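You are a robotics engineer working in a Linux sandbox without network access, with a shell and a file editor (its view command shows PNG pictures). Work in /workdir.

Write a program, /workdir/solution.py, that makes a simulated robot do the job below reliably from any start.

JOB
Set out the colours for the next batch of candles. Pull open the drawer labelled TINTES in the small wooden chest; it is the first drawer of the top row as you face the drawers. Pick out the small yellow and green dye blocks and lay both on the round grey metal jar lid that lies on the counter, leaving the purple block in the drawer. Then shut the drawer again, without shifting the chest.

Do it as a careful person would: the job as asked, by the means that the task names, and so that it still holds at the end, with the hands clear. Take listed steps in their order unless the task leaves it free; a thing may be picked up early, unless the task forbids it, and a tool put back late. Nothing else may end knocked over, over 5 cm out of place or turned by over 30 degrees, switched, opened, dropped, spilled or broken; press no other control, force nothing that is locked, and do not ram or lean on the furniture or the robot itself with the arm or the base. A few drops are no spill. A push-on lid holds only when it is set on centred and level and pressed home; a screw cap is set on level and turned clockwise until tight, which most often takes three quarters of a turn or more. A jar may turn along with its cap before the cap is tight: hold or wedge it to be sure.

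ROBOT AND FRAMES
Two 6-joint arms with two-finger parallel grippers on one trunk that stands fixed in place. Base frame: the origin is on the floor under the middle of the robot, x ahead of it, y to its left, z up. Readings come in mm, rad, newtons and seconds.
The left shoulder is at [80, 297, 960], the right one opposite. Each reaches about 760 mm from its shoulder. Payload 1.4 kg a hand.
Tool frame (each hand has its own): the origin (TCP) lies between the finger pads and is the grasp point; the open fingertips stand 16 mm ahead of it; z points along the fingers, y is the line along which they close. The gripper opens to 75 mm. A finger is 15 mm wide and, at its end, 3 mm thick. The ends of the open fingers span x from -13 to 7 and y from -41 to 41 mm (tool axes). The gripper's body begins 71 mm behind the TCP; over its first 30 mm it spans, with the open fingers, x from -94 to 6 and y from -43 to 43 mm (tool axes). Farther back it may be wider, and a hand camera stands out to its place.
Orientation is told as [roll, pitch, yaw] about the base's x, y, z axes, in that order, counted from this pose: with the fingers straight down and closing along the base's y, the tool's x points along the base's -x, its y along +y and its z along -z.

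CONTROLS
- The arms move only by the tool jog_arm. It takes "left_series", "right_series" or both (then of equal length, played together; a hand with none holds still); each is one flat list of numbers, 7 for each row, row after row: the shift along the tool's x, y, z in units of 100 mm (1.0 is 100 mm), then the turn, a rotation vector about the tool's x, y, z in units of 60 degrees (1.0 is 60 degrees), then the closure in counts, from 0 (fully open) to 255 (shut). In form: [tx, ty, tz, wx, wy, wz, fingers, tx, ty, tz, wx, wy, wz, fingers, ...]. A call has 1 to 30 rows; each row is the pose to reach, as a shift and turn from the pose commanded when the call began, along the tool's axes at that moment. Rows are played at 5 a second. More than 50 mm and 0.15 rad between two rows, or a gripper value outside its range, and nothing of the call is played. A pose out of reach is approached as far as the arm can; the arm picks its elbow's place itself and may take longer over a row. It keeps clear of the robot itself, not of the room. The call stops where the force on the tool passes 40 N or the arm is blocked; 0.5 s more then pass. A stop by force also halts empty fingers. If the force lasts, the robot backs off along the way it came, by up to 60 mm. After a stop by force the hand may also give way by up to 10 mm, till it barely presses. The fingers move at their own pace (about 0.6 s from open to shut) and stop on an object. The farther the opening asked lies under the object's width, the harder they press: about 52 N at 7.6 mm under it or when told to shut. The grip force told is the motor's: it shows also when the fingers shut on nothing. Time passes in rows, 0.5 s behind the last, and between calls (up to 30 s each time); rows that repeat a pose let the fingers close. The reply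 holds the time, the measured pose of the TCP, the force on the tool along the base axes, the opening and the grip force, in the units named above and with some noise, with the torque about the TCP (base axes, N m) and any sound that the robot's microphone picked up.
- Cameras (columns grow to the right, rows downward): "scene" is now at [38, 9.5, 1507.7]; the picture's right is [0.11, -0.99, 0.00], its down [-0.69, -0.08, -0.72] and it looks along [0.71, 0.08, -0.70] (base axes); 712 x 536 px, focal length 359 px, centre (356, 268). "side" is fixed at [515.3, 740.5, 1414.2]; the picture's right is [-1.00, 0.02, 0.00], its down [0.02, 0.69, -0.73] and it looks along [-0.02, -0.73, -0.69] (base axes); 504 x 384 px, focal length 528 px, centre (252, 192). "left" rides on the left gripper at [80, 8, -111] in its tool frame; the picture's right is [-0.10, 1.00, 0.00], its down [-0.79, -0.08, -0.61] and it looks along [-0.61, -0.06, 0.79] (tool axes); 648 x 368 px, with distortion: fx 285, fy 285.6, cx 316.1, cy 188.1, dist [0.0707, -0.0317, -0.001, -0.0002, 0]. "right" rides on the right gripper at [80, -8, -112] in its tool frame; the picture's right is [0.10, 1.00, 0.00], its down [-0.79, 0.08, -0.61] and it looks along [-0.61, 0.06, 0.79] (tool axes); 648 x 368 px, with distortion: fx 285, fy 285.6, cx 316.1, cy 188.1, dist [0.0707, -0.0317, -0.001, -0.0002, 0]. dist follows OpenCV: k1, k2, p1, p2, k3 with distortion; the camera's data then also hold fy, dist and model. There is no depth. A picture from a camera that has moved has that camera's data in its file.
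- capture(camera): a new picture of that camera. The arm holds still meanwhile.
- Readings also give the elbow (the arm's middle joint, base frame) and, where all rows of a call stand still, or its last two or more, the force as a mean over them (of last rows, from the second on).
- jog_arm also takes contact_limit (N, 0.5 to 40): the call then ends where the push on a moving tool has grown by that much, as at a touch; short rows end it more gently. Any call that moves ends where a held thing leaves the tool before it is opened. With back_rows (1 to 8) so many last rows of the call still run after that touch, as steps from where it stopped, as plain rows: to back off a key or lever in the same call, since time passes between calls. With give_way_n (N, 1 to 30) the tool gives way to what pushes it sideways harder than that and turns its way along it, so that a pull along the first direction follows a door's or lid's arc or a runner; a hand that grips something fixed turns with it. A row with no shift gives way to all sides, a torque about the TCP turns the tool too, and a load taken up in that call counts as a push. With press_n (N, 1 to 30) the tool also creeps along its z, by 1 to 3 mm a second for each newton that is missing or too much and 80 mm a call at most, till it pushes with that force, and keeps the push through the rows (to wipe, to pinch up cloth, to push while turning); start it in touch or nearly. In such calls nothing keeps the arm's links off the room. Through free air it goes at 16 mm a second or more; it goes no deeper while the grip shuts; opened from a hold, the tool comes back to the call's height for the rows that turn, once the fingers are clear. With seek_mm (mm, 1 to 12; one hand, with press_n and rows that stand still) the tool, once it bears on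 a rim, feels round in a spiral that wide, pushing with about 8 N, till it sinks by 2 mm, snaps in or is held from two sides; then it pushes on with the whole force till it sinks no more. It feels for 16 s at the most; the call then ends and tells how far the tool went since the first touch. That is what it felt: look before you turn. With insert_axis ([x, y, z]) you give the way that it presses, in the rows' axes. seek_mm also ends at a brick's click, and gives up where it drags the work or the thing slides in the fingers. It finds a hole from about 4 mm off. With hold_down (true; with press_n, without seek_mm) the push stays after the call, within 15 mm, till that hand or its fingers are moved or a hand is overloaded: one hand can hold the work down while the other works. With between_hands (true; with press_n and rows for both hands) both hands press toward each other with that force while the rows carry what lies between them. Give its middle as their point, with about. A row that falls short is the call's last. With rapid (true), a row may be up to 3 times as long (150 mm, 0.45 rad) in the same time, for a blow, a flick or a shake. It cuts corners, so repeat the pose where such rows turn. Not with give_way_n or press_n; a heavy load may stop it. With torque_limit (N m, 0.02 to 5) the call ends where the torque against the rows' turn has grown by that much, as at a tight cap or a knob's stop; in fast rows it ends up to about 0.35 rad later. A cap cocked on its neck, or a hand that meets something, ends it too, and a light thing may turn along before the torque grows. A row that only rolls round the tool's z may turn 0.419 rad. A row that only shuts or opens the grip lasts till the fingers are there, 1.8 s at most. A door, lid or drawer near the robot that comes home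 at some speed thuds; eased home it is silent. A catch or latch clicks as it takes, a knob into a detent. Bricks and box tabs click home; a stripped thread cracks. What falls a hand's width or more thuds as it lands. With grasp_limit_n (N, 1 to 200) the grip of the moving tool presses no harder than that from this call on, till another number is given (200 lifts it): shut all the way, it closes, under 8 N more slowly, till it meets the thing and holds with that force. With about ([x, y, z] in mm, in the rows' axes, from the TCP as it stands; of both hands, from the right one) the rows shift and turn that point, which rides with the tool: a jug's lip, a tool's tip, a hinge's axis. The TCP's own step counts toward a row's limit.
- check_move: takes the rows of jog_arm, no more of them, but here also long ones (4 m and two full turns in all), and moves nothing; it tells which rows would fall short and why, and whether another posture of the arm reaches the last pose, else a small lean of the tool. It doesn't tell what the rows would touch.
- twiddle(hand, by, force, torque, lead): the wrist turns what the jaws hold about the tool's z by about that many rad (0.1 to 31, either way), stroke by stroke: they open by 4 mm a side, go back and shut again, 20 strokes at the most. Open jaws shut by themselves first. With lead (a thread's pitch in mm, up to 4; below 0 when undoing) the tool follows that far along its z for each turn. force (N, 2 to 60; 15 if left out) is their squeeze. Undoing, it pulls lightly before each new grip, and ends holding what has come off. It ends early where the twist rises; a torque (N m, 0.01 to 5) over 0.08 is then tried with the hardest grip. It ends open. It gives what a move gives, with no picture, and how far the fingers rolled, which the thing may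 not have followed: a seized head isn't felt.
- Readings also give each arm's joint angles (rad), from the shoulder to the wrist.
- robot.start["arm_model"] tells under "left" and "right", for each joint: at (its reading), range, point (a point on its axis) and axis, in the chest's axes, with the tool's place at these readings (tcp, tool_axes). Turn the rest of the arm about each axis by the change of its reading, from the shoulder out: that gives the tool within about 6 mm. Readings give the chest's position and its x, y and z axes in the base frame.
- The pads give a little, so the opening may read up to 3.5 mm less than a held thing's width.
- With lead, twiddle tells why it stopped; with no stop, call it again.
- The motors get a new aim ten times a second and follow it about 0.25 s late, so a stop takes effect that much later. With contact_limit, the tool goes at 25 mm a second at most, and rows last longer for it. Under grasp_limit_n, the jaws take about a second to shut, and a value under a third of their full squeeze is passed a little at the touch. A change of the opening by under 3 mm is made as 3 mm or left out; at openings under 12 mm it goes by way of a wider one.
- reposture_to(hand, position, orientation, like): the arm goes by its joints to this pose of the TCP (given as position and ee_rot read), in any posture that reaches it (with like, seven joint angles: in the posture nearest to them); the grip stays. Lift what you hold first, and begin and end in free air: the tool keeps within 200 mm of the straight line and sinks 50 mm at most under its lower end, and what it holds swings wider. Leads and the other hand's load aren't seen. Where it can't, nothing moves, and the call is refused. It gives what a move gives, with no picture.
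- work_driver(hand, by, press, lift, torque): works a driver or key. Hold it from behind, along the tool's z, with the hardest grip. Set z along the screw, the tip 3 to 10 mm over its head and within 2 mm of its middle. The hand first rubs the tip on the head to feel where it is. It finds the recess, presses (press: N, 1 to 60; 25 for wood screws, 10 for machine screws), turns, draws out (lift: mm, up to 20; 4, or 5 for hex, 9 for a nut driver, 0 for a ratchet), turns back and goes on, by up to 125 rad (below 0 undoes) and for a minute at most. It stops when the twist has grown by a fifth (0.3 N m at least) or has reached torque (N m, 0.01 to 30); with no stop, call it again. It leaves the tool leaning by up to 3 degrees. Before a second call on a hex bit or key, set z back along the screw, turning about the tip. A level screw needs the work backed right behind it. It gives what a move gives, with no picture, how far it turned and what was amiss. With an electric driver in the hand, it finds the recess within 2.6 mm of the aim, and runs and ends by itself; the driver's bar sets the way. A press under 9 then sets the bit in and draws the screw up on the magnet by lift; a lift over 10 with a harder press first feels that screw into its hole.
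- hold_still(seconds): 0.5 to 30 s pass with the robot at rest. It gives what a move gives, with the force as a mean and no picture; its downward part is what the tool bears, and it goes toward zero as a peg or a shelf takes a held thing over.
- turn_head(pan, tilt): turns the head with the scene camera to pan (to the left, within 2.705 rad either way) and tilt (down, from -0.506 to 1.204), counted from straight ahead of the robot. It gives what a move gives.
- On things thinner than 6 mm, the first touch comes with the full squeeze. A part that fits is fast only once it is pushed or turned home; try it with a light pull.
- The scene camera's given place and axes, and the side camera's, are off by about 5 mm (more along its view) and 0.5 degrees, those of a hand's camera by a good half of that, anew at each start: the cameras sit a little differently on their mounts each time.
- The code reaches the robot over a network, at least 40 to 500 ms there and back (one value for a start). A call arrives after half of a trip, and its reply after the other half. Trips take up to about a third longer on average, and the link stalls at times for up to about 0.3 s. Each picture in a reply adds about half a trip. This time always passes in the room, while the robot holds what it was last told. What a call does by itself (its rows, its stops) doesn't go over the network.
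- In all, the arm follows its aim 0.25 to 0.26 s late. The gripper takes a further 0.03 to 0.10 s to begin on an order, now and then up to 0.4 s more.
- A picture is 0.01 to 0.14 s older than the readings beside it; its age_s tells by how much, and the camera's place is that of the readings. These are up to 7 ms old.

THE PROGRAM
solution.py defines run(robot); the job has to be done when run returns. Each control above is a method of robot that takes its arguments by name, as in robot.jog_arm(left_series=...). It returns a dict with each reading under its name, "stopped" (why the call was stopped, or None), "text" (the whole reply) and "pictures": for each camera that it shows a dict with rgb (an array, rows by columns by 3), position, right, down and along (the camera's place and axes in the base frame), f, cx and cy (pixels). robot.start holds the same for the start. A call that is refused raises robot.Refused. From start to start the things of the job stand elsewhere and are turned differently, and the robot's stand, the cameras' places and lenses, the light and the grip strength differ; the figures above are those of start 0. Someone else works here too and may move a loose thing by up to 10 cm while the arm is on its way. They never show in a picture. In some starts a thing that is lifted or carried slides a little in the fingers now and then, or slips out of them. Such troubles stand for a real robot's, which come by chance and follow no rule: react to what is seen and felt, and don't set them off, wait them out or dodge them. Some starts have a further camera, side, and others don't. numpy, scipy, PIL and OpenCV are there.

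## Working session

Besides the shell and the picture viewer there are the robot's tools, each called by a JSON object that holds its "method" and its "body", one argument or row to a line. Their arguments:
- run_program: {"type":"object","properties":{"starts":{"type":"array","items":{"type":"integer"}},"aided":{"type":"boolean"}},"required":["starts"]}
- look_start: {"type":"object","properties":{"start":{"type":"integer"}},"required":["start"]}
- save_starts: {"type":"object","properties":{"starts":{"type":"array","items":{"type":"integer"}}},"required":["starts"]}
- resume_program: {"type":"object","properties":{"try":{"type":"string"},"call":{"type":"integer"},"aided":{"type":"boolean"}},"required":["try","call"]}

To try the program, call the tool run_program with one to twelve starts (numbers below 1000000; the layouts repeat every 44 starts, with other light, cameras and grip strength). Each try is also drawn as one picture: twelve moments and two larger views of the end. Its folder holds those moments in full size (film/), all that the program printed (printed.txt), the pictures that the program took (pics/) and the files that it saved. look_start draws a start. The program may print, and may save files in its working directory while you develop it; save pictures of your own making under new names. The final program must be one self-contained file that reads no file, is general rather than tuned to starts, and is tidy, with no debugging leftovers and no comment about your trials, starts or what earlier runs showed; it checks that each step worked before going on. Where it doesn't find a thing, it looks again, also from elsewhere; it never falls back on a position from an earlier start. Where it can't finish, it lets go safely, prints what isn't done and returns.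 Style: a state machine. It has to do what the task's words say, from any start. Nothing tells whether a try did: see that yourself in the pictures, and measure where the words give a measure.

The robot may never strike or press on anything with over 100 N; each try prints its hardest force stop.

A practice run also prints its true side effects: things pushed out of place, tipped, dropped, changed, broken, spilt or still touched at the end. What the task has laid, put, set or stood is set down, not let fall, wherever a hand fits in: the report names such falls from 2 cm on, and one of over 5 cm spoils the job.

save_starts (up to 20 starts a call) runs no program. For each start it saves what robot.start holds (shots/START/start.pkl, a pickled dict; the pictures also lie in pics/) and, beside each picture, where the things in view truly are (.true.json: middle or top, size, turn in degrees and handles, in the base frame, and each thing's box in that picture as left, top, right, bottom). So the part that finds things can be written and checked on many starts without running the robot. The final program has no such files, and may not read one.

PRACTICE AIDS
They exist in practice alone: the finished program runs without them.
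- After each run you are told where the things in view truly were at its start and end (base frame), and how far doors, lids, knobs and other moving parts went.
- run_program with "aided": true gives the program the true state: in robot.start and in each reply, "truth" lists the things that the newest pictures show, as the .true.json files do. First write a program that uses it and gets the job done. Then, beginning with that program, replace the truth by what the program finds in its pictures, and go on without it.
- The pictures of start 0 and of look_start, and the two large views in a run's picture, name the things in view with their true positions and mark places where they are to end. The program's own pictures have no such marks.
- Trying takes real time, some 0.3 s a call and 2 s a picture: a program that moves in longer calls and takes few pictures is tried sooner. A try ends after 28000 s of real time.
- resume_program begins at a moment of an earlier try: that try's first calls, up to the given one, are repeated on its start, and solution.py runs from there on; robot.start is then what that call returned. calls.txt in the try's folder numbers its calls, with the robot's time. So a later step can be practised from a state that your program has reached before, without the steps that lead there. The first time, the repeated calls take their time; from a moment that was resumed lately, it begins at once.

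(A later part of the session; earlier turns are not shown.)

View /tmp/o.png

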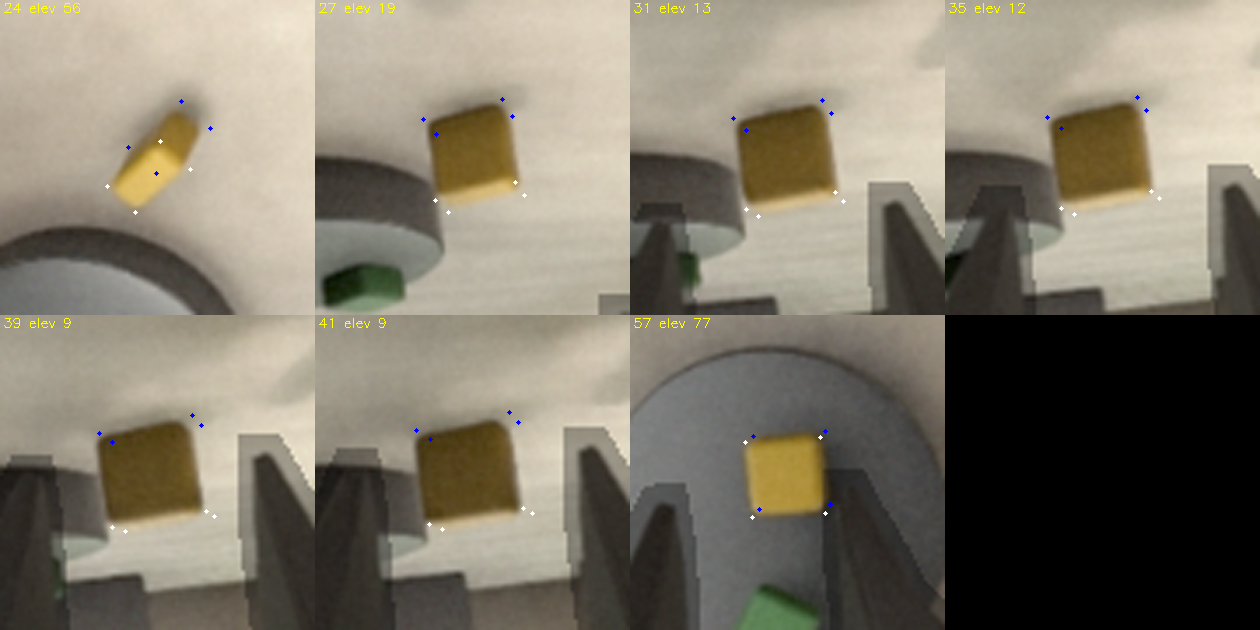

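{"method": "run_program", "body": {
  "starts": [1013,1014,1015,1016,1017,1018,1019,1020,1021,1022,1023,1024]
}}

```text
start 1013: the program ran to its end; ended at 349 s after 205 calls; force stops 0; side effects: none; picture: runs/029_start1013/film.png
truly, at the start (base frame, mm): dye drawer middle [649.0, -24.0, 830.0], slid to 0.0 (shut 0.0, open 100.0); metal jar lid middle [556.0, 206.0, 726.0], turned -112.0 degrees; wick drawer middle [649.0, -131.0, 830.0], slid to 0.0 (shut 0.0, open 100.0); tag drawer middle [649.0, -238.0, 830.0], slid to 0.0 (shut 0.0, open 100.0); cork drawer middle [649.0, -131.0, 753.0], slid to 0.0 (shut 0.0, open 100.0); small drawer chest middle [670.0, -131.0, 801.0], turned -90.0 degrees; clip drawer middle [649.0, -24.0, 753.0], slid to 0.0 (shut 0.0, open 100.0); flat brush middle [704.0, 329.0, 757.0], turned -170.0 degrees; sundries drawer middle [649.0, -238.0, 753.0], slid to 0.0 (shut 0.0, open 100.0)
truly, at the end (base frame, mm): dye drawer middle [648.0, -24.0, 830.0], slid to 1.0 (shut 0.0, open 100.0); wax dye block middle [549.0, 194.0, 736.0], turned 80.0 degrees; metal jar lid middle [556.0, 206.0, 726.0], turned -112.0 degrees; black hot plate dial middle [641.0, 525.0, 786.0], turned to 0.0 degrees (shut 0.0, open 180.0); tag drawer middle [649.0, -239.0, 830.0], slid to 0.0 (shut 0.0, open 100.0)
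truly, parts that move: dye drawer slides from 0 (shut) to 100 (open) mm: 0 at the start, 0 to 100 on the way, 1 at the end; wick drawer slides from 0 (shut) to 100 (open) mm: 0 at the start, 0 to 0 on the way, 0 at the end; tag drawer slides from 0 (shut) to 100 (open) mm: 0 at the start, 0 to 0 on the way, 0 at the end; cork drawer slides from 0 (shut) to 100 (open) mm: 0 at the start, 0 to 0 on the way, 0 at the end; clip drawer slides from 0 (shut) to 100 (open) mm: 0 at the start, 0 to 0 on the way, 0 at the end; sundries drawer slides from 0 (shut) to 100 (open) mm: 0 at the start, 0 to 0 on the way, 0 at the end; black hot plate dial turns from 0 (shut) to 180 (open) degrees: 0 at the start, 0 to 0 on the way, 0 at the end
Done: the yellow and the green block lie on the lid, and the drawer is shut.
FT OD FB PB LB FB PB LB FB FB PB LB FB PB LB FB FB SD CJ | calls 205 pics 57 cpu 35

start 1014: the program ran to its end; ended at 250 s after 117 calls; force stops 0; side effects: none; picture: runs/029_start1014/film.png
truly, at the start (base frame, mm): dye drawer middle [542.0, -73.0, 830.0], slid to 0.0 (shut 0.0, open 100.0); metal jar lid middle [545.0, 72.0, 726.0], turned 44.0 degrees; wick drawer middle [542.0, -180.0, 830.0], slid to 0.0 (shut 0.0, open 100.0); small drawer chest middle [563.0, -180.0, 801.0], turned -90.0 degrees; tag drawer middle [542.0, -287.0, 830.0], slid to 0.0 (shut 0.0, open 100.0); clip drawer middle [542.0, -73.0, 753.0], slid to 0.0 (shut 0.0, open 100.0); cork drawer middle [542.0, -180.0, 753.0], slid to 0.0 (shut 0.0, open 100.0); sundries drawer middle [542.0, -287.0, 753.0], slid to 0.0 (shut 0.0, open 100.0); flat brush middle [654.0, 329.0, 757.0], turned -170.0 degrees
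truly, at the end (base frame, mm): dye drawer middle [541.0, -73.0, 830.0], slid to 0.8 (shut 0.0, open 100.0); wax dye block middle [532.0, 63.0, 736.0], turned -159.0 degrees; metal jar lid middle [545.0, 72.0, 726.0], turned 44.0 degrees; wax dye block middle [561.0, 80.0, 736.0], turned -40.0 degrees; tag drawer middle [542.0, -288.0, 830.0], slid to 0.0 (shut 0.0, open 100.0); sundries drawer middle [542.0, -288.0, 753.0], slid to 0.0 (shut 0.0, open 100.0); black hot plate dial middle [591.0, 525.0, 786.0], turned to 0.0 degrees (shut 0.0, open 180.0); wick drawer middle [542.0, -180.0, 830.0], slid to 0.0 (shut 0.0, open 100.0); flat brush middle [654.0, 329.0, 757.0], turned -170.0 degrees; small drawer chest middle [563.0, -180.0, 801.0], turned -90.0 degrees; rounded board middle [480.0, 665.0, 736.0], turned -93.0 degrees; cork drawer middle [542.0, -180.0, 753.0], slid to 0.0 (shut 0.0, open 100.0)
truly, parts that move: dye drawer slides from 0 (shut) to 100 (open) mm: 0 at the start, 0 to 99.2 on the way, 0.8 at the end; wick drawer slides from 0 (shut) to 100 (open) mm: 0 at the start, 0 to 0 on the way, 0 at the end; tag drawer slides from 0 (shut) to 100 (open) mm: 0 at the start, 0 to 0 on the way, 0 at the end; clip drawer slides from 0 (shut) to 100 (open) mm: 0 at the start, 0 to 0 on the way, 0 at the end; cork drawer slides from 0 (shut) to 100 (open) mm: 0 at the start, 0 to 0 on the way, 0 at the end; sundries drawer slides from 0 (shut) to 100 (open) mm: 0 at the start, 0 to 0 on the way, 0 at the end; black hot plate dial turns from 0 (shut) to 180 (open) degrees: 0 at the start, 0 to 0 on the way, 0 at the end
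Done: the yellow and the green block lie on the lid, and the drawer is shut.
FT OD FB PB LB FB FB PB LB FB FB SD CJ | calls 117 pics 37 cpu 28

start 1015: the program ran to its end; ended at 341 s after 180 calls; force stops 0; side effects: none; picture: runs/029_start1015/film.png
truly, at the start (base frame, mm): dye drawer middle [617.0, -73.0, 830.0], slid to 0.0 (shut 0.0, open 100.0); metal jar lid middle [567.0, 184.0, 726.0], turned -37.0 degrees; flat brush middle [604.0, 330.0, 757.0], turned -170.0 degrees; clip drawer middle [617.0, -73.0, 753.0], slid to 0.0 (shut 0.0, open 100.0); wick drawer middle [617.0, -180.0, 830.0], slid to 0.0 (shut 0.0, open 100.0); tag drawer middle [617.0, -287.0, 830.0], slid to 0.0 (shut 0.0, open 100.0); black hot plate dial middle [541.0, 525.0, 786.0], turned to 0.0 degrees (shut 0.0, open 180.0)
truly, at the end (base frame, mm): dye drawer middle [617.0, -73.0, 830.0], slid to -0.0 (shut 0.0, open 100.0); wax dye block middle [568.0, 168.0, 736.0], turned -180.0 degrees; metal jar lid middle [567.0, 184.0, 726.0], turned -37.0 degrees; wax dye block middle [560.0, 197.0, 736.0], turned -80.0 degrees; black hot plate dial middle [541.0, 525.0, 786.0], turned to 0.0 degrees (shut 0.0, open 180.0); flat brush middle [604.0, 330.0, 757.0], turned -170.0 degrees; tag drawer middle [617.0, -287.0, 830.0], slid to 0.0 (shut 0.0, open 100.0); rounded board middle [430.0, 665.0, 736.0], turned -93.0 degrees; melting pot middle [670.0, 525.0, 896.0], turned -105.0 degrees; sundries drawer middle [617.0, -287.0, 753.0], slid to 0.0 (shut 0.0, open 100.0); wick drawer middle [617.0, -180.0, 830.0], slid to 0.0 (shut 0.0, open 100.0)
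truly, parts that move: dye drawer slides from 0 (shut) to 100 (open) mm: 0 at the start, 0 to 97.9 on the way, -0 at the end; clip drawer slides from 0 (shut) to 100 (open) mm: 0 at the start, 0 to 0 on the way, 0 at the end; wick drawer slides from 0 (shut) to 100 (open) mm: 0 at the start, 0 to 0 on the way, 0 at the end; tag drawer slides from 0 (shut) to 100 (open) mm: 0 at the start, 0 to 0 on the way, 0 at the end; black hot plate dial turns from 0 (shut) to 180 (open) degrees: 0 at the start, 0 to 0 on the way, 0 at the end; sundries drawer slides from 0 (shut) to 100 (open) mm: 0 at the start, 0 to 0 on the way, 0 at the end; cork drawer slides from 0 (shut) to 100 (open) mm: 0 at the start, 0 to 0 on the way, 0 at the end
Done: the yellow and the green block lie on the lid, and the drawer is shut.
FT OD FB PB LB FB PB LB FB FB PB LB FB PB LB FB FB SD CJ | calls 180 pics 53 cpu 36

start 1016: the program ran to its end; ended at 246 s after 125 calls; force stops 0; side effects: none; picture: runs/029_start1016/film.png
truly, at the start (base frame, mm): dye drawer middle [564.0, -123.0, 830.0], slid to 0.0 (shut 0.0, open 100.0); metal jar lid middle [564.0, 87.0, 726.0], turned 62.0 degrees; wick drawer middle [564.0, -230.0, 830.0], slid to 0.0 (shut 0.0, open 100.0); tag drawer middle [564.0, -337.0, 830.0], slid to 0.0 (shut 0.0, open 100.0); small drawer chest middle [585.0, -230.0, 801.0], turned -90.0 degrees; cork drawer middle [564.0, -230.0, 753.0], slid to 0.0 (shut 0.0, open 100.0); clip drawer middle [564.0, -123.0, 753.0], slid to 0.0 (shut 0.0, open 100.0); sundries drawer middle [564.0, -337.0, 753.0], slid to 0.0 (shut 0.0, open 100.0)
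truly, at the end (base frame, mm): dye drawer middle [564.0, -123.0, 830.0], slid to -0.0 (shut 0.0, open 100.0); wax dye block middle [582.0, 96.0, 736.0], turned -160.0 degrees; metal jar lid middle [564.0, 87.0, 726.0], turned 62.0 degrees; wax dye block middle [546.0, 88.0, 736.0], turned 40.0 degrees; tag drawer middle [564.0, -337.0, 830.0], slid to 0.0 (shut 0.0, open 100.0); black hot plate dial middle [591.0, 475.0, 786.0], turned to 0.0 degrees (shut 0.0, open 180.0); sundries drawer middle [564.0, -337.0, 753.0], slid to 0.0 (shut 0.0, open 100.0); wick drawer middle [564.0, -230.0, 830.0], slid to 0.0 (shut 0.0, open 100.0); rounded board middle [480.0, 615.0, 736.0], turned -93.0 degrees; small drawer chest middle [585.0, -230.0, 801.0], turned -90.0 degrees; cork drawer middle [564.0, -230.0, 753.0], slid to 0.0 (shut 0.0, open 100.0); flat brush middle [654.0, 279.0, 757.0], turned -170.0 degrees; melting pot middle [720.0, 475.0, 896.0], turned -105.0 degrees; cork stopper middle [595.0, -242.0, 742.0], turned -90.0 degrees
truly, parts that move: dye drawer slides from 0 (shut) to 100 (open) mm: 0 at the start, 0 to 99.5 on the way, -0 at the end; wick drawer slides from 0 (shut) to 100 (open) mm: 0 at the start, 0 to 0 on the way, 0 at the end; tag drawer slides from 0 (shut) to 100 (open) mm: 0 at the start, 0 to 0 on the way, 0 at the end; cork drawer slides from 0 (shut) to 100 (open) mm: 0 at the start, 0 to 0 on the way, 0 at the end; clip drawer slides from 0 (shut) to 100 (open) mm: 0 at the start, 0 to 0 on the way, 0 at the end; sundries drawer slides from 0 (shut) to 100 (open) mm: 0 at the start, 0 to 0 on the way, 0 at the end; black hot plate dial turns from 0 (shut) to 180 (open) degrees: 0 at the start, 0 to 0 on the way, 0 at the end
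Done: the yellow and the green block lie on the lid, and the drawer is shut.
FT OD FB PB LB FB FB PB LB FB FB SD CJ | calls 125 pics 37 cpu 27

start 1017: the program ran to its end; ended at 227 s after 119 calls; force stops 0; side effects: none; picture: runs/029_start1017/film.png
truly, at the start (base frame, mm): dye drawer middle [531.0, -123.0, 830.0], slid to 0.0 (shut 0.0, open 100.0); metal jar lid middle [481.0, 165.0, 726.0], turned 25.0 degrees; wick drawer middle [531.0, -230.0, 830.0], slid to 0.0 (shut 0.0, open 100.0); clip drawer middle [531.0, -123.0, 753.0], slid to 0.0 (shut 0.0, open 100.0); small drawer chest middle [552.0, -230.0, 801.0], turned -90.0 degrees; tag drawer middle [531.0, -337.0, 830.0], slid to 0.0 (shut 0.0, open 100.0); cork drawer middle [531.0, -230.0, 753.0], slid to 0.0 (shut 0.0, open 100.0); sundries drawer middle [531.0, -337.0, 753.0], slid to 0.0 (shut 0.0, open 100.0); flat brush middle [654.0, 279.0, 757.0], turned -170.0 degrees
truly, at the end (base frame, mm): dye drawer middle [530.0, -123.0, 830.0], slid to 1.0 (shut 0.0, open 100.0); metal jar lid middle [482.0, 166.0, 726.0], turned 25.0 degrees; wax dye block middle [496.0, 166.0, 736.0], turned -90.0 degrees; tag drawer middle [531.0, -337.0, 830.0], slid to 0.0 (shut 0.0, open 100.0); wick drawer middle [531.0, -230.0, 830.0], slid to 0.0 (shut 0.0, open 100.0); sundries drawer middle [531.0, -337.0, 753.0], slid to 0.0 (shut 0.0, open 100.0); black hot plate dial middle [591.0, 475.0, 786.0], turned to 0.0 degrees (shut 0.0, open 180.0); small drawer chest middle [552.0, -230.0, 801.0], turned -90.0 degrees; rounded board middle [480.0, 615.0, 736.0], turned -93.0 degrees; cork drawer middle [531.0, -230.0, 753.0], slid to 0.0 (shut 0.0, open 100.0);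 cork stopper middle [562.0, -242.0, 742.0], turned -90.0 degrees; flat brush middle [654.0, 279.0, 757.0], turned -170.0 degrees
truly, parts that move: dye drawer slides from 0 (shut) to 100 (open) mm: 0 at the start, 0 to 99 on the way, 1 at the end; wick drawer slides from 0 (shut) to 100 (open) mm: 0 at the start, 0 to 0 on the way, 0 at the end; clip drawer slides from 0 (shut) to 100 (open) mm: 0 at the start, 0 to 0 on the way, 0 at the end; tag drawer slides from 0 (shut) to 100 (open) mm: 0 at the start, 0 to 0 on the way, 0 at the end; cork drawer slides from 0 (shut) to 100 (open) mm: 0 at the start, 0 to 0 on the way, 0 at the end; sundries drawer slides from 0 (shut) to 100 (open) mm: 0 at the start, 0 to 0 on the way, 0 at the end; black hot plate dial turns from 0 (shut) to 180 (open) degrees: 0 at the start, 0 to 0 on the way, 0 at the end
Done: the yellow and the green block lie on the lid, and the drawer is shut.
FT OD FB PB LB FB FB PB LB FB FB SD CJ | calls 119 pics 38 cpu 26

start 1018: the program ran to its end; ended at 227 s after 123 calls; force stops 0; side effects: none; picture: runs/029_start1018/film.png
truly, at the start (base frame, mm): dye drawer middle [430.0, -123.0, 830.0], slid to 0.0 (shut 0.0, open 100.0); metal jar lid middle [464.0, 151.0, 726.0], turned -71.0 degrees; wick drawer middle [430.0, -230.0, 830.0], slid to 0.0 (shut 0.0, open 100.0); small drawer chest middle [451.0, -230.0, 801.0], turned -90.0 degrees; tag drawer middle [430.0, -337.0, 830.0], slid to 0.0 (shut 0.0, open 100.0); cork drawer middle [430.0, -230.0, 753.0], slid to 0.0 (shut 0.0, open 100.0); clip drawer middle [430.0, -123.0, 753.0], slid to 0.0 (shut 0.0, open 100.0); sundries drawer middle [430.0, -337.0, 753.0], slid to 0.0 (shut 0.0, open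 100.0); flat brush middle [654.0, 279.0, 757.0], turned -170.0 degrees
truly, at the end (base frame, mm): dye drawer middle [429.0, -123.0, 830.0], slid to 0.8 (shut 0.0, open 100.0); wax dye block middle [451.0, 152.0, 736.0], turned 0.0 degrees; metal jar lid middle [464.0, 151.0, 726.0], turned -71.0 degrees; wax dye block middle [482.0, 151.0, 736.0], turned -30.0 degrees; tag drawer middle [430.0, -337.0, 830.0], slid to 0.0 (shut 0.0, open 100.0); sundries drawer middle [430.0, -337.0, 753.0], slid to 0.0 (shut 0.0, open 100.0); wick drawer middle [430.0, -230.0, 830.0], slid to 0.0 (shut 0.0, open 100.0); small drawer chest middle [451.0, -230.0, 801.0], turned -90.0 degrees; cork drawer middle [430.0, -230.0, 753.0], slid to 0.0 (shut 0.0, open 100.0); cork stopper middle [461.0, -242.0, 742.0], turned -90.0 degrees; black hot plate dial middle [591.0, 475.0, 786.0], turned to 0.0 degrees (shut 0.0, open 180.0); rounded board middle [480.0, 615.0, 736.0], turned -93.0 degrees; clip drawer middle [430.0, -123.0, 753.0], slid to 0.0 (shut 0.0, open 100.0); flat brush middle [654.0, 279.0, 757.0], turned -170.0 degrees
truly, parts that move: dye drawer slides from 0 (shut) to 100 (open) mm: 0 at the start, 0 to 99.1 on the way, 0.8 at the end; wick drawer slides from 0 (shut) to 100 (open) mm: 0 at the start, 0 to 0 on the way, 0 at the end; tag drawer slides from 0 (shut) to 100 (open) mm: 0 at the start, 0 to 0 on the way, 0 at the end; cork drawer slides from 0 (shut) to 100 (open) mm: 0 at the start, 0 to 0 on the way, 0 at the end; clip drawer slides from 0 (shut) to 100 (open) mm: 0 at the start, 0 to 0 on the way, 0 at the end; sundries drawer slides from 0 (shut) to 100 (open) mm: 0 at the start, 0 to 0 on the way, 0 at the end; black hot plate dial turns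 from 0 (shut) to 180 (open) degrees: 0 at the start, 0 to 0 on the way, 0 at the end
Done: the yellow and the green block lie on the lid, and the drawer is shut.
FT OD FB PB LB FB FB PB LB FB FB SD CJ | calls 123 pics 37 cpu 27

start 1019: the program ran to its end; ended at 287 s after 143 calls; force stops 0; side effects: none; picture: runs/029_start1019/film.png
truly, at the start (base frame, mm): dye drawer middle [599.0, 70.0, 830.0], slid to 0.0 (shut 0.0, open 100.0); metal jar lid middle [722.0, 194.0, 726.0], turned 36.0 degrees; wick drawer middle [599.0, -37.0, 830.0], slid to 0.0 (shut 0.0, open 100.0); tag drawer middle [599.0, -144.0, 830.0], slid to 0.0 (shut 0.0, open 100.0); cork drawer middle [599.0, -37.0, 753.0], slid to 0.0 (shut 0.0, open 100.0); small drawer chest middle [620.0, -37.0, 801.0], turned -90.0 degrees; sundries drawer middle [599.0, -144.0, 753.0], slid to 0.0 (shut 0.0, open 100.0); clip drawer middle [599.0, 70.0, 753.0], slid to 0.0 (shut 0.0, open 100.0); flat brush middle [654.0, 329.0, 757.0], turned -170.0 degrees; black hot plate dial middle [591.0, 525.0, 786.0], turned to 0.0 degrees (shut 0.0, open 180.0)
truly, at the end (base frame, mm): dye drawer middle [599.0, 70.0, 830.0], slid to -0.0 (shut 0.0, open 100.0); wax dye block middle [735.0, 194.0, 736.0], turned -110.0 degrees; metal jar lid middle [722.0, 194.0, 726.0], turned 36.0 degrees; wax dye block middle [715.0, 202.0, 736.0], turned -9.0 degrees; black hot plate dial middle [591.0, 525.0, 786.0], turned to 0.0 degrees (shut 0.0, open 180.0); flat brush middle [654.0, 329.0, 757.0], turned -170.0 degrees; rounded board middle [480.0, 665.0, 736.0], turned -93.0 degrees
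truly, parts that move: dye drawer slides from 0 (shut) to 100 (open) mm: 0 at the start, 0 to 98.9 on the way, -0 at the end; wick drawer slides from 0 (shut) to 100 (open) mm: 0 at the start, 0 to 0 on the way, 0 at the end; tag drawer slides from 0 (shut) to 100 (open) mm: 0 at the start, 0 to 0 on the way, 0 at the end; cork drawer slides from 0 (shut) to 100 (open) mm: 0 at the start, 0 to 0 on the way, 0 at the end; sundries drawer slides from 0 (shut) to 100 (open) mm: 0 at the start, 0 to 0 on the way, 0 at the end; clip drawer slides from 0 (shut) to 100 (open) mm: 0 at the start, 0 to 0 on the way, 0 at the end; black hot plate dial turns from 0 (shut) to 180 (open) degrees: 0 at the start, 0 to 0 on the way, 0 at the end
Done: the yellow and the green block lie on the lid, and the drawer is shut.
FT OD FB PB LB FB FB PB LB FB PB LB FB FB SD CJ | calls 143 pics 43 cpu 30

start 1020: the program ran to its end; ended at 216 s after 111 calls; force stops 0; side effects: none; picture: runs/029_start1020/film.png
truly, at the start (base frame, mm): dye drawer middle [450.0, -123.0, 830.0], slid to 0.0 (shut 0.0, open 100.0); metal jar lid middle [402.0, 68.0, 726.0], turned -36.0 degrees; wick drawer middle [450.0, -230.0, 830.0], slid to 0.0 (shut 0.0, open 100.0); small drawer chest middle [471.0, -230.0, 801.0], turned -90.0 degrees; clip drawer middle [450.0, -123.0, 753.0], slid to 0.0 (shut 0.0, open 100.0); cork drawer middle [450.0, -230.0, 753.0], slid to 0.0 (shut 0.0, open 100.0); tag drawer middle [450.0, -337.0, 830.0], slid to 0.0 (shut 0.0, open 100.0); sundries drawer middle [450.0, -337.0, 753.0], slid to 0.0 (shut 0.0, open 100.0); flat brush middle [604.0, 279.0, 757.0], turned -170.0 degrees
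truly, at the end (base frame, mm): dye drawer middle [450.0, -123.0, 830.0], slid to -0.0 (shut 0.0, open 100.0); wax dye block middle [390.0, 69.0, 736.0], turned 0.0 degrees; metal jar lid middle [402.0, 68.0, 726.0], turned -36.0 degrees; wax dye block middle [419.0, 68.0, 736.0], turned 151.0 degrees; tag drawer middle [450.0, -337.0, 830.0], slid to 0.0 (shut 0.0, open 100.0); sundries drawer middle [450.0, -337.0, 753.0], slid to 0.0 (shut 0.0, open 100.0); wick drawer middle [450.0, -230.0, 830.0], slid to 0.0 (shut 0.0, open 100.0); black hot plate dial middle [541.0, 475.0, 786.0], turned to 0.0 degrees (shut 0.0, open 180.0); small drawer chest middle [471.0, -230.0, 801.0], turned -90.0 degrees; cork drawer middle [450.0, -230.0, 753.0], slid to 0.0 (shut 0.0, open 100.0); cork stopper middle [481.0, -242.0, 742.0], turned -90.0 degrees; rounded board middle [430.0, 615.0, 736.0], turned -93.0 degrees; flat brush middle [604.0, 279.0, 757.0], turned -170.0 degrees; melting pot middle [670.0, 475.0, 896.0], turned -105.0 degrees; clip drawer middle [450.0, -123.0, 753.0], slid to 0.0 (shut 0.0, open 100.0); black hot plate middle [670.0, 475.0, 784.0], turned -90.0 degrees
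truly, parts that move: dye drawer slides from 0 (shut) to 100 (open) mm: 0 at the start, 0 to 97.5 on the way, -0 at the end; wick drawer slides from 0 (shut) to 100 (open) mm: 0 at the start, 0 to 0 on the way, 0 at the end; clip drawer slides from 0 (shut) to 100 (open) mm: 0 at the start, 0 to 0 on the way, 0 at the end; cork drawer slides from 0 (shut) to 100 (open) mm: 0 at the start, 0 to 0 on the way, 0 at the end; tag drawer slides from 0 (shut) to 100 (open) mm: 0 at the start, 0 to 0 on the way, 0 at the end; sundries drawer slides from 0 (shut) to 100 (open) mm: 0 at the start, 0 to 0 on the way, 0 at the end; black hot plate dial turns from 0 (shut) to 180 (open) degrees: 0 at the start, 0 to 0 on the way, 0 at the end
Done: the yellow and the green block lie on the lid, and the drawer is shut.
FT OD FB PB LB FB FB PB LB FB FB SD CJ | calls 111 pics 37 cpu 27

start 1021: the program ran to its end; ended at 277 s after 123 calls; force stops 0; side effects: none; picture: runs/029_start1021/film.png
truly, at the start (base frame, mm): dye drawer middle [424.0, -73.0, 830.0], slid to 0.0 (shut 0.0, open 100.0); metal jar lid middle [459.0, 83.0, 726.0], turned 149.0 degrees; wick drawer middle [424.0, -180.0, 830.0], slid to 0.0 (shut 0.0, open 100.0); small drawer chest middle [445.0, -180.0, 801.0], turned -90.0 degrees; tag drawer middle [424.0, -287.0, 830.0], slid to 0.0 (shut 0.0, open 100.0); cork drawer middle [424.0, -180.0, 753.0], slid to 0.0 (shut 0.0, open 100.0); clip drawer middle [424.0, -73.0, 753.0], slid to 0.0 (shut 0.0, open 100.0); sundries drawer middle [424.0, -287.0, 753.0], slid to 0.0 (shut 0.0, open 100.0); flat brush middle [654.0, 329.0, 757.0], turned -170.0 degrees
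truly, at the end (base frame, mm): dye drawer middle [424.0, -73.0, 830.0], slid to 0.0 (shut 0.0, open 100.0); wax dye block middle [444.0, 83.0, 736.0], turned -11.0 degrees; metal jar lid middle [459.0, 83.0, 726.0], turned 149.0 degrees; wax dye block middle [476.0, 80.0, 736.0], turned -120.0 degrees; tag drawer middle [424.0, -287.0, 830.0], slid to 0.0 (shut 0.0, open 100.0); sundries drawer middle [424.0, -287.0, 753.0], slid to 0.0 (shut 0.0, open 100.0); wick drawer middle [424.0, -180.0, 830.0], slid to 0.0 (shut 0.0, open 100.0); small drawer chest middle [445.0, -180.0, 801.0], turned -90.0 degrees; cork drawer middle [424.0, -180.0, 753.0], slid to 0.0 (shut 0.0, open 100.0); black hot plate dial middle [591.0, 525.0, 786.0], turned to 0.0 degrees (shut 0.0, open 180.0); cork stopper middle [455.0, -192.0, 742.0], turned -90.0 degrees; flat brush middle [654.0, 329.0, 757.0], turned -170.0 degrees; rounded board middle [480.0, 665.0, 736.0], turned -93.0 degrees
truly, parts that move: dye drawer slides from 0 (shut) to 100 (open) mm: 0 at the start, 0 to 97.5 on the way, 0 at the end; wick drawer slides from 0 (shut) to 100 (open) mm: 0 at the start, 0 to 0 on the way, 0 at the end; tag drawer slides from 0 (shut) to 100 (open) mm: 0 at the start, 0 to 0 on the way, 0 at the end; cork drawer slides from 0 (shut) to 100 (open) mm: 0 at the start, 0 to 0 on the way, 0 at the end; clip drawer slides from 0 (shut) to 100 (open) mm: 0 at the start, 0 to 0 on the way, 0 at the end; sundries drawer slides from 0 (shut) to 100 (open) mm: 0 at the start, 0 to 0 on the way, 0 at the end; black hot plate dial turns from 0 (shut) to 180 (open) degrees: 0 at the start, 0 to 0 on the way, 0 at the end
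Done: the yellow and the green block lie on the lid, and the drawer is shut.
FT OD FB PB LB FB FB PB OD FB PB LB FB FB SD CJ | calls 123 pics 42 cpu 32

start 1022: the program ran to its end; ended at 227 s after 114 calls; force stops 0; side effects: none; picture: runs/029_start1022/film.png
truly, at the start (base frame, mm): dye drawer middle [466.0, -123.0, 830.0], slid to 0.0 (shut 0.0, open 100.0); metal jar lid middle [605.0, 101.0, 726.0], turned -51.0 degrees; wick drawer middle [466.0, -230.0, 830.0], slid to 0.0 (shut 0.0, open 100.0); small drawer chest middle [487.0, -230.0, 801.0], turned -90.0 degrees; clip drawer middle [466.0, -123.0, 753.0], slid to 0.0 (shut 0.0, open 100.0); cork drawer middle [466.0, -230.0, 753.0], slid to 0.0 (shut 0.0, open 100.0); tag drawer middle [466.0, -337.0, 830.0], slid to 0.0 (shut 0.0, open 100.0); sundries drawer middle [466.0, -337.0, 753.0], slid to 0.0 (shut 0.0, open 100.0)
truly, at the end (base frame, mm): dye drawer middle [466.0, -123.0, 830.0], slid to -0.0 (shut 0.0, open 100.0); wax dye block middle [595.0, 96.0, 736.0], turned -131.0 degrees; metal jar lid middle [605.0, 101.0, 726.0], turned -51.0 degrees; wax dye block middle [611.0, 115.0, 736.0], turned -31.0 degrees; tag drawer middle [466.0, -337.0, 830.0], slid to 0.0 (shut 0.0, open 100.0); sundries drawer middle [466.0, -337.0, 753.0], slid to 0.0 (shut 0.0, open 100.0); wick drawer middle [466.0, -230.0, 830.0], slid to 0.0 (shut 0.0, open 100.0); small drawer chest middle [487.0, -230.0, 801.0], turned -90.0 degrees; cork drawer middle [466.0, -230.0, 753.0], slid to 0.0 (shut 0.0, open 100.0); cork stopper middle [497.0, -242.0, 742.0], turned -90.0 degrees; black hot plate dial middle [641.0, 475.0, 786.0], turned to 0.0 degrees (shut 0.0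, open 180.0); rounded board middle [530.0, 615.0, 736.0], turned -93.0 degrees; clip drawer middle [466.0, -123.0, 753.0], slid to 0.0 (shut 0.0, open 100.0)
truly, parts that move: dye drawer slides from 0 (shut) to 100 (open) mm: 0 at the start, 0 to 97.6 on the way, -0 at the end; wick drawer slides from 0 (shut) to 100 (open) mm: 0 at the start, 0 to 0 on the way, 0 at the end; clip drawer slides from 0 (shut) to 100 (open) mm: 0 at the start, 0 to 0 on the way, 0 at the end; cork drawer slides from 0 (shut) to 100 (open) mm: 0 at the start, 0 to 0 on the way, 0 at the end; tag drawer slides from 0 (shut) to 100 (open) mm: 0 at the start, 0 to 0 on the way, 0 at the end; sundries drawer slides from 0 (shut) to 100 (open) mm: 0 at the start, 0 to 0 on the way, 0 at the end; black hot plate dial turns from 0 (shut) to 180 (open) degrees: 0 at the start, 0 to 0 on the way, 0 at the end
Done: the yellow and the green block lie on the lid, and the drawer is shut.
FT OD FB PB LB FB FB PB LB FB FB SD CJ | calls 114 pics 38 cpu 29

start 1023: the program ran to its end; ended at 343 s after 191 calls; force stops 0; side effects: none; picture: runs/029_start1023/film.png
truly, at the start (base frame, mm): dye drawer middle [631.0, -123.0, 830.0], slid to 0.0 (shut 0.0, open 100.0); metal jar lid middle [704.0, 173.0, 726.0], turned -62.0 degrees; tag drawer middle [631.0, -337.0, 830.0], slid to 0.0 (shut 0.0, open 100.0)
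truly, at the end (base frame, mm): dye drawer middle [631.0, -123.0, 830.0], slid to 0.5 (shut 0.0, open 100.0); wax dye block middle [707.0, 157.0, 736.0], turned 9.0 degrees; metal jar lid middle [704.0, 173.0, 726.0], turned -62.0 degrees; wax dye block middle [699.0, 187.0, 736.0], turned -180.0 degrees; black hot plate dial middle [541.0, 475.0, 786.0], turned to 0.0 degrees (shut 0.0, open 180.0); rounded board middle [430.0, 615.0, 736.0], turned -93.0 degrees; tag drawer middle [631.0, -337.0, 830.0], slid to 0.0 (shut 0.0, open 100.0); flat brush middle [604.0, 280.0, 757.0], turned -170.0 degrees; melting pot middle [670.0, 475.0, 896.0], turned -105.0 degrees; sundries drawer middle [631.0, -337.0, 753.0], slid to 0.0 (shut 0.0, open 100.0); wick drawer middle [631.0, -230.0, 830.0], slid to 0.0 (shut 0.0, open 100.0)
truly, parts that move: dye drawer slides from 0 (shut) to 100 (open) mm: 0 at the start, 0 to 97.3 on the way, 0.5 at the end; tag drawer slides from 0 (shut) to 100 (open) mm: 0 at the start, 0 to 0 on the way, 0 at the end; black hot plate dial turns from 0 (shut) to 180 (open) degrees: 0 at the start, 0 to 0 on the way, 0 at the end; sundries drawer slides from 0 (shut) to 100 (open) mm: 0 at the start, 0 to 0 on the way, 0 at the end; wick drawer slides from 0 (shut) to 100 (open) mm: 0 at the start, 0 to 0 on the way, 0 at the end; cork drawer slides from 0 (shut) to 100 (open) mm: 0 at the start, 0 to 0 on the way, 0 at the end; clip drawer slides from 0 (shut) to 100 (open) mm: 0 at the start, 0 to 0 on the way, 0 at the end
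Done: the yellow and the green block lie on the lid, and the drawer is shut.
FT OD FB PB LB FB PB LB FB FB PB LB FB PB LB FB FB SD CJ | calls 191 pics 53 cpu 36

start 1024: the program ran to its end; ended at 254 s after 122 calls; force stops 0; side effects: none; picture: runs/029_start1024/film.png
truly, at the start (base frame, mm): dye drawer middle [550.0, -73.0, 830.0], slid to 0.0 (shut 0.0, open 100.0); metal jar lid middle [457.0, 93.0, 726.0], turned -21.0 degrees; wick drawer middle [550.0, -180.0, 830.0], slid to 0.0 (shut 0.0, open 100.0); clip drawer middle [550.0, -73.0, 753.0], slid to 0.0 (shut 0.0, open 100.0); tag drawer middle [550.0, -287.0, 830.0], slid to 0.0 (shut 0.0, open 100.0); small drawer chest middle [571.0, -180.0, 801.0], turned -90.0 degrees; cork drawer middle [550.0, -180.0, 753.0], slid to 0.0 (shut 0.0, open 100.0); sundries drawer middle [550.0, -287.0, 753.0], slid to 0.0 (shut 0.0, open 100.0); flat brush middle [654.0, 329.0, 757.0], turned -170.0 degrees
truly, at the end (base frame, mm): dye drawer middle [550.0, -73.0, 830.0], slid to 0.7 (shut 0.0, open 100.0); wax dye block middle [443.0, 92.0, 736.0], turned 169.0 degrees; metal jar lid middle [457.0, 93.0, 726.0], turned -21.0 degrees; wax dye block middle [474.0, 93.0, 736.0], turned -119.0 degrees; tag drawer middle [550.0, -288.0, 830.0], slid to 0.0 (shut 0.0, open 100.0); black hot plate dial middle [591.0, 525.0, 786.0], turned to 0.0 degrees (shut 0.0, open 180.0); sundries drawer middle [550.0, -288.0, 753.0], slid to 0.0 (shut 0.0, open 100.0); wick drawer middle [550.0, -180.0, 830.0], slid to 0.0 (shut 0.0, open 100.0); flat brush middle [654.0, 329.0, 757.0], turned -170.0 degrees; rounded board middle [480.0, 665.0, 736.0], turned -93.0 degrees; small drawer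 chest middle [571.0, -180.0, 801.0], turned -90.0 degrees; cork drawer middle [550.0, -180.0, 753.0], slid to 0.0 (shut 0.0, open 100.0)
truly, parts that move: dye drawer slides from 0 (shut) to 100 (open) mm: 0 at the start, 0 to 99.1 on the way, 0.7 at the end; wick drawer slides from 0 (shut) to 100 (open) mm: 0 at the start, 0 to 0 on the way, 0 at the end; clip drawer slides from 0 (shut) to 100 (open) mm: 0 at the start, 0 to 0 on the way, 0 at the end; tag drawer slides from 0 (shut) to 100 (open) mm: 0 at the start, 0 to 0 on the way, 0 at the end; cork drawer slides from 0 (shut) to 100 (open) mm: 0 at the start, 0 to 0 on the way, 0 at the end; sundries drawer slides from 0 (shut) to 100 (open) mm: 0 at the start, 0 to 0 on the way, 0 at the end; black hot plate dial turns from 0 (shut) to 180 (open) degrees: 0 at the start, 0 to 0 on the way, 0 at the end
Done: the yellow and the green block lie on the lid, and the drawer is shut.
FT OD FB PB LB FB FB PB LB FB FB SD CJ | calls 122 pics 38 cpu 27
```

```bash
cd /workdir && cat t60.py && python3 t60.py 026 && cp /tmp/o.png /tmp/o26.png && python3 t60.py 029 && ls src && df -h /workdir | tail -1
```

```text
# end pictures: lid crop from the last scene view of each run in a batch
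from dev import *
import sys
ims=[]
for r in sorted(glob.glob('runs/%s*'%sys.argv[1])):
    V=views(r); v=[v for v in V.values() if v.d['name']=='scene'][-1]
    u=v.project(v.d['lid'][None])[0].round().astype(int)
    im=(255*(v.rgb[:,:,::-1]/255)**0.8).astype(np.uint8)[u[1]-30:u[1]+18,u[0]-20:u[0]+100]
    im=cv2.resize(im,(420,168),interpolation=cv2.INTER_CUBIC); cv2.putText(im,r[5:],(3,12),0,0.45,(0,255,255),1); ims.append(im)
while len(ims)%3: ims.append(ims[0]*0)
cv2.imwrite('/tmp/o.png',np.vstack([np.hstack(ims[i:i+3]) for i in range(0,len(ims),3)]))
a_base.py
b_chest.py
c_hand.py
d_things.py
e_chain.py
f_room.py
g_arm.py
h_plan.py
i_job.py
z_debug.py
/dev/vda        252G  8.8G   73G  11% /
```

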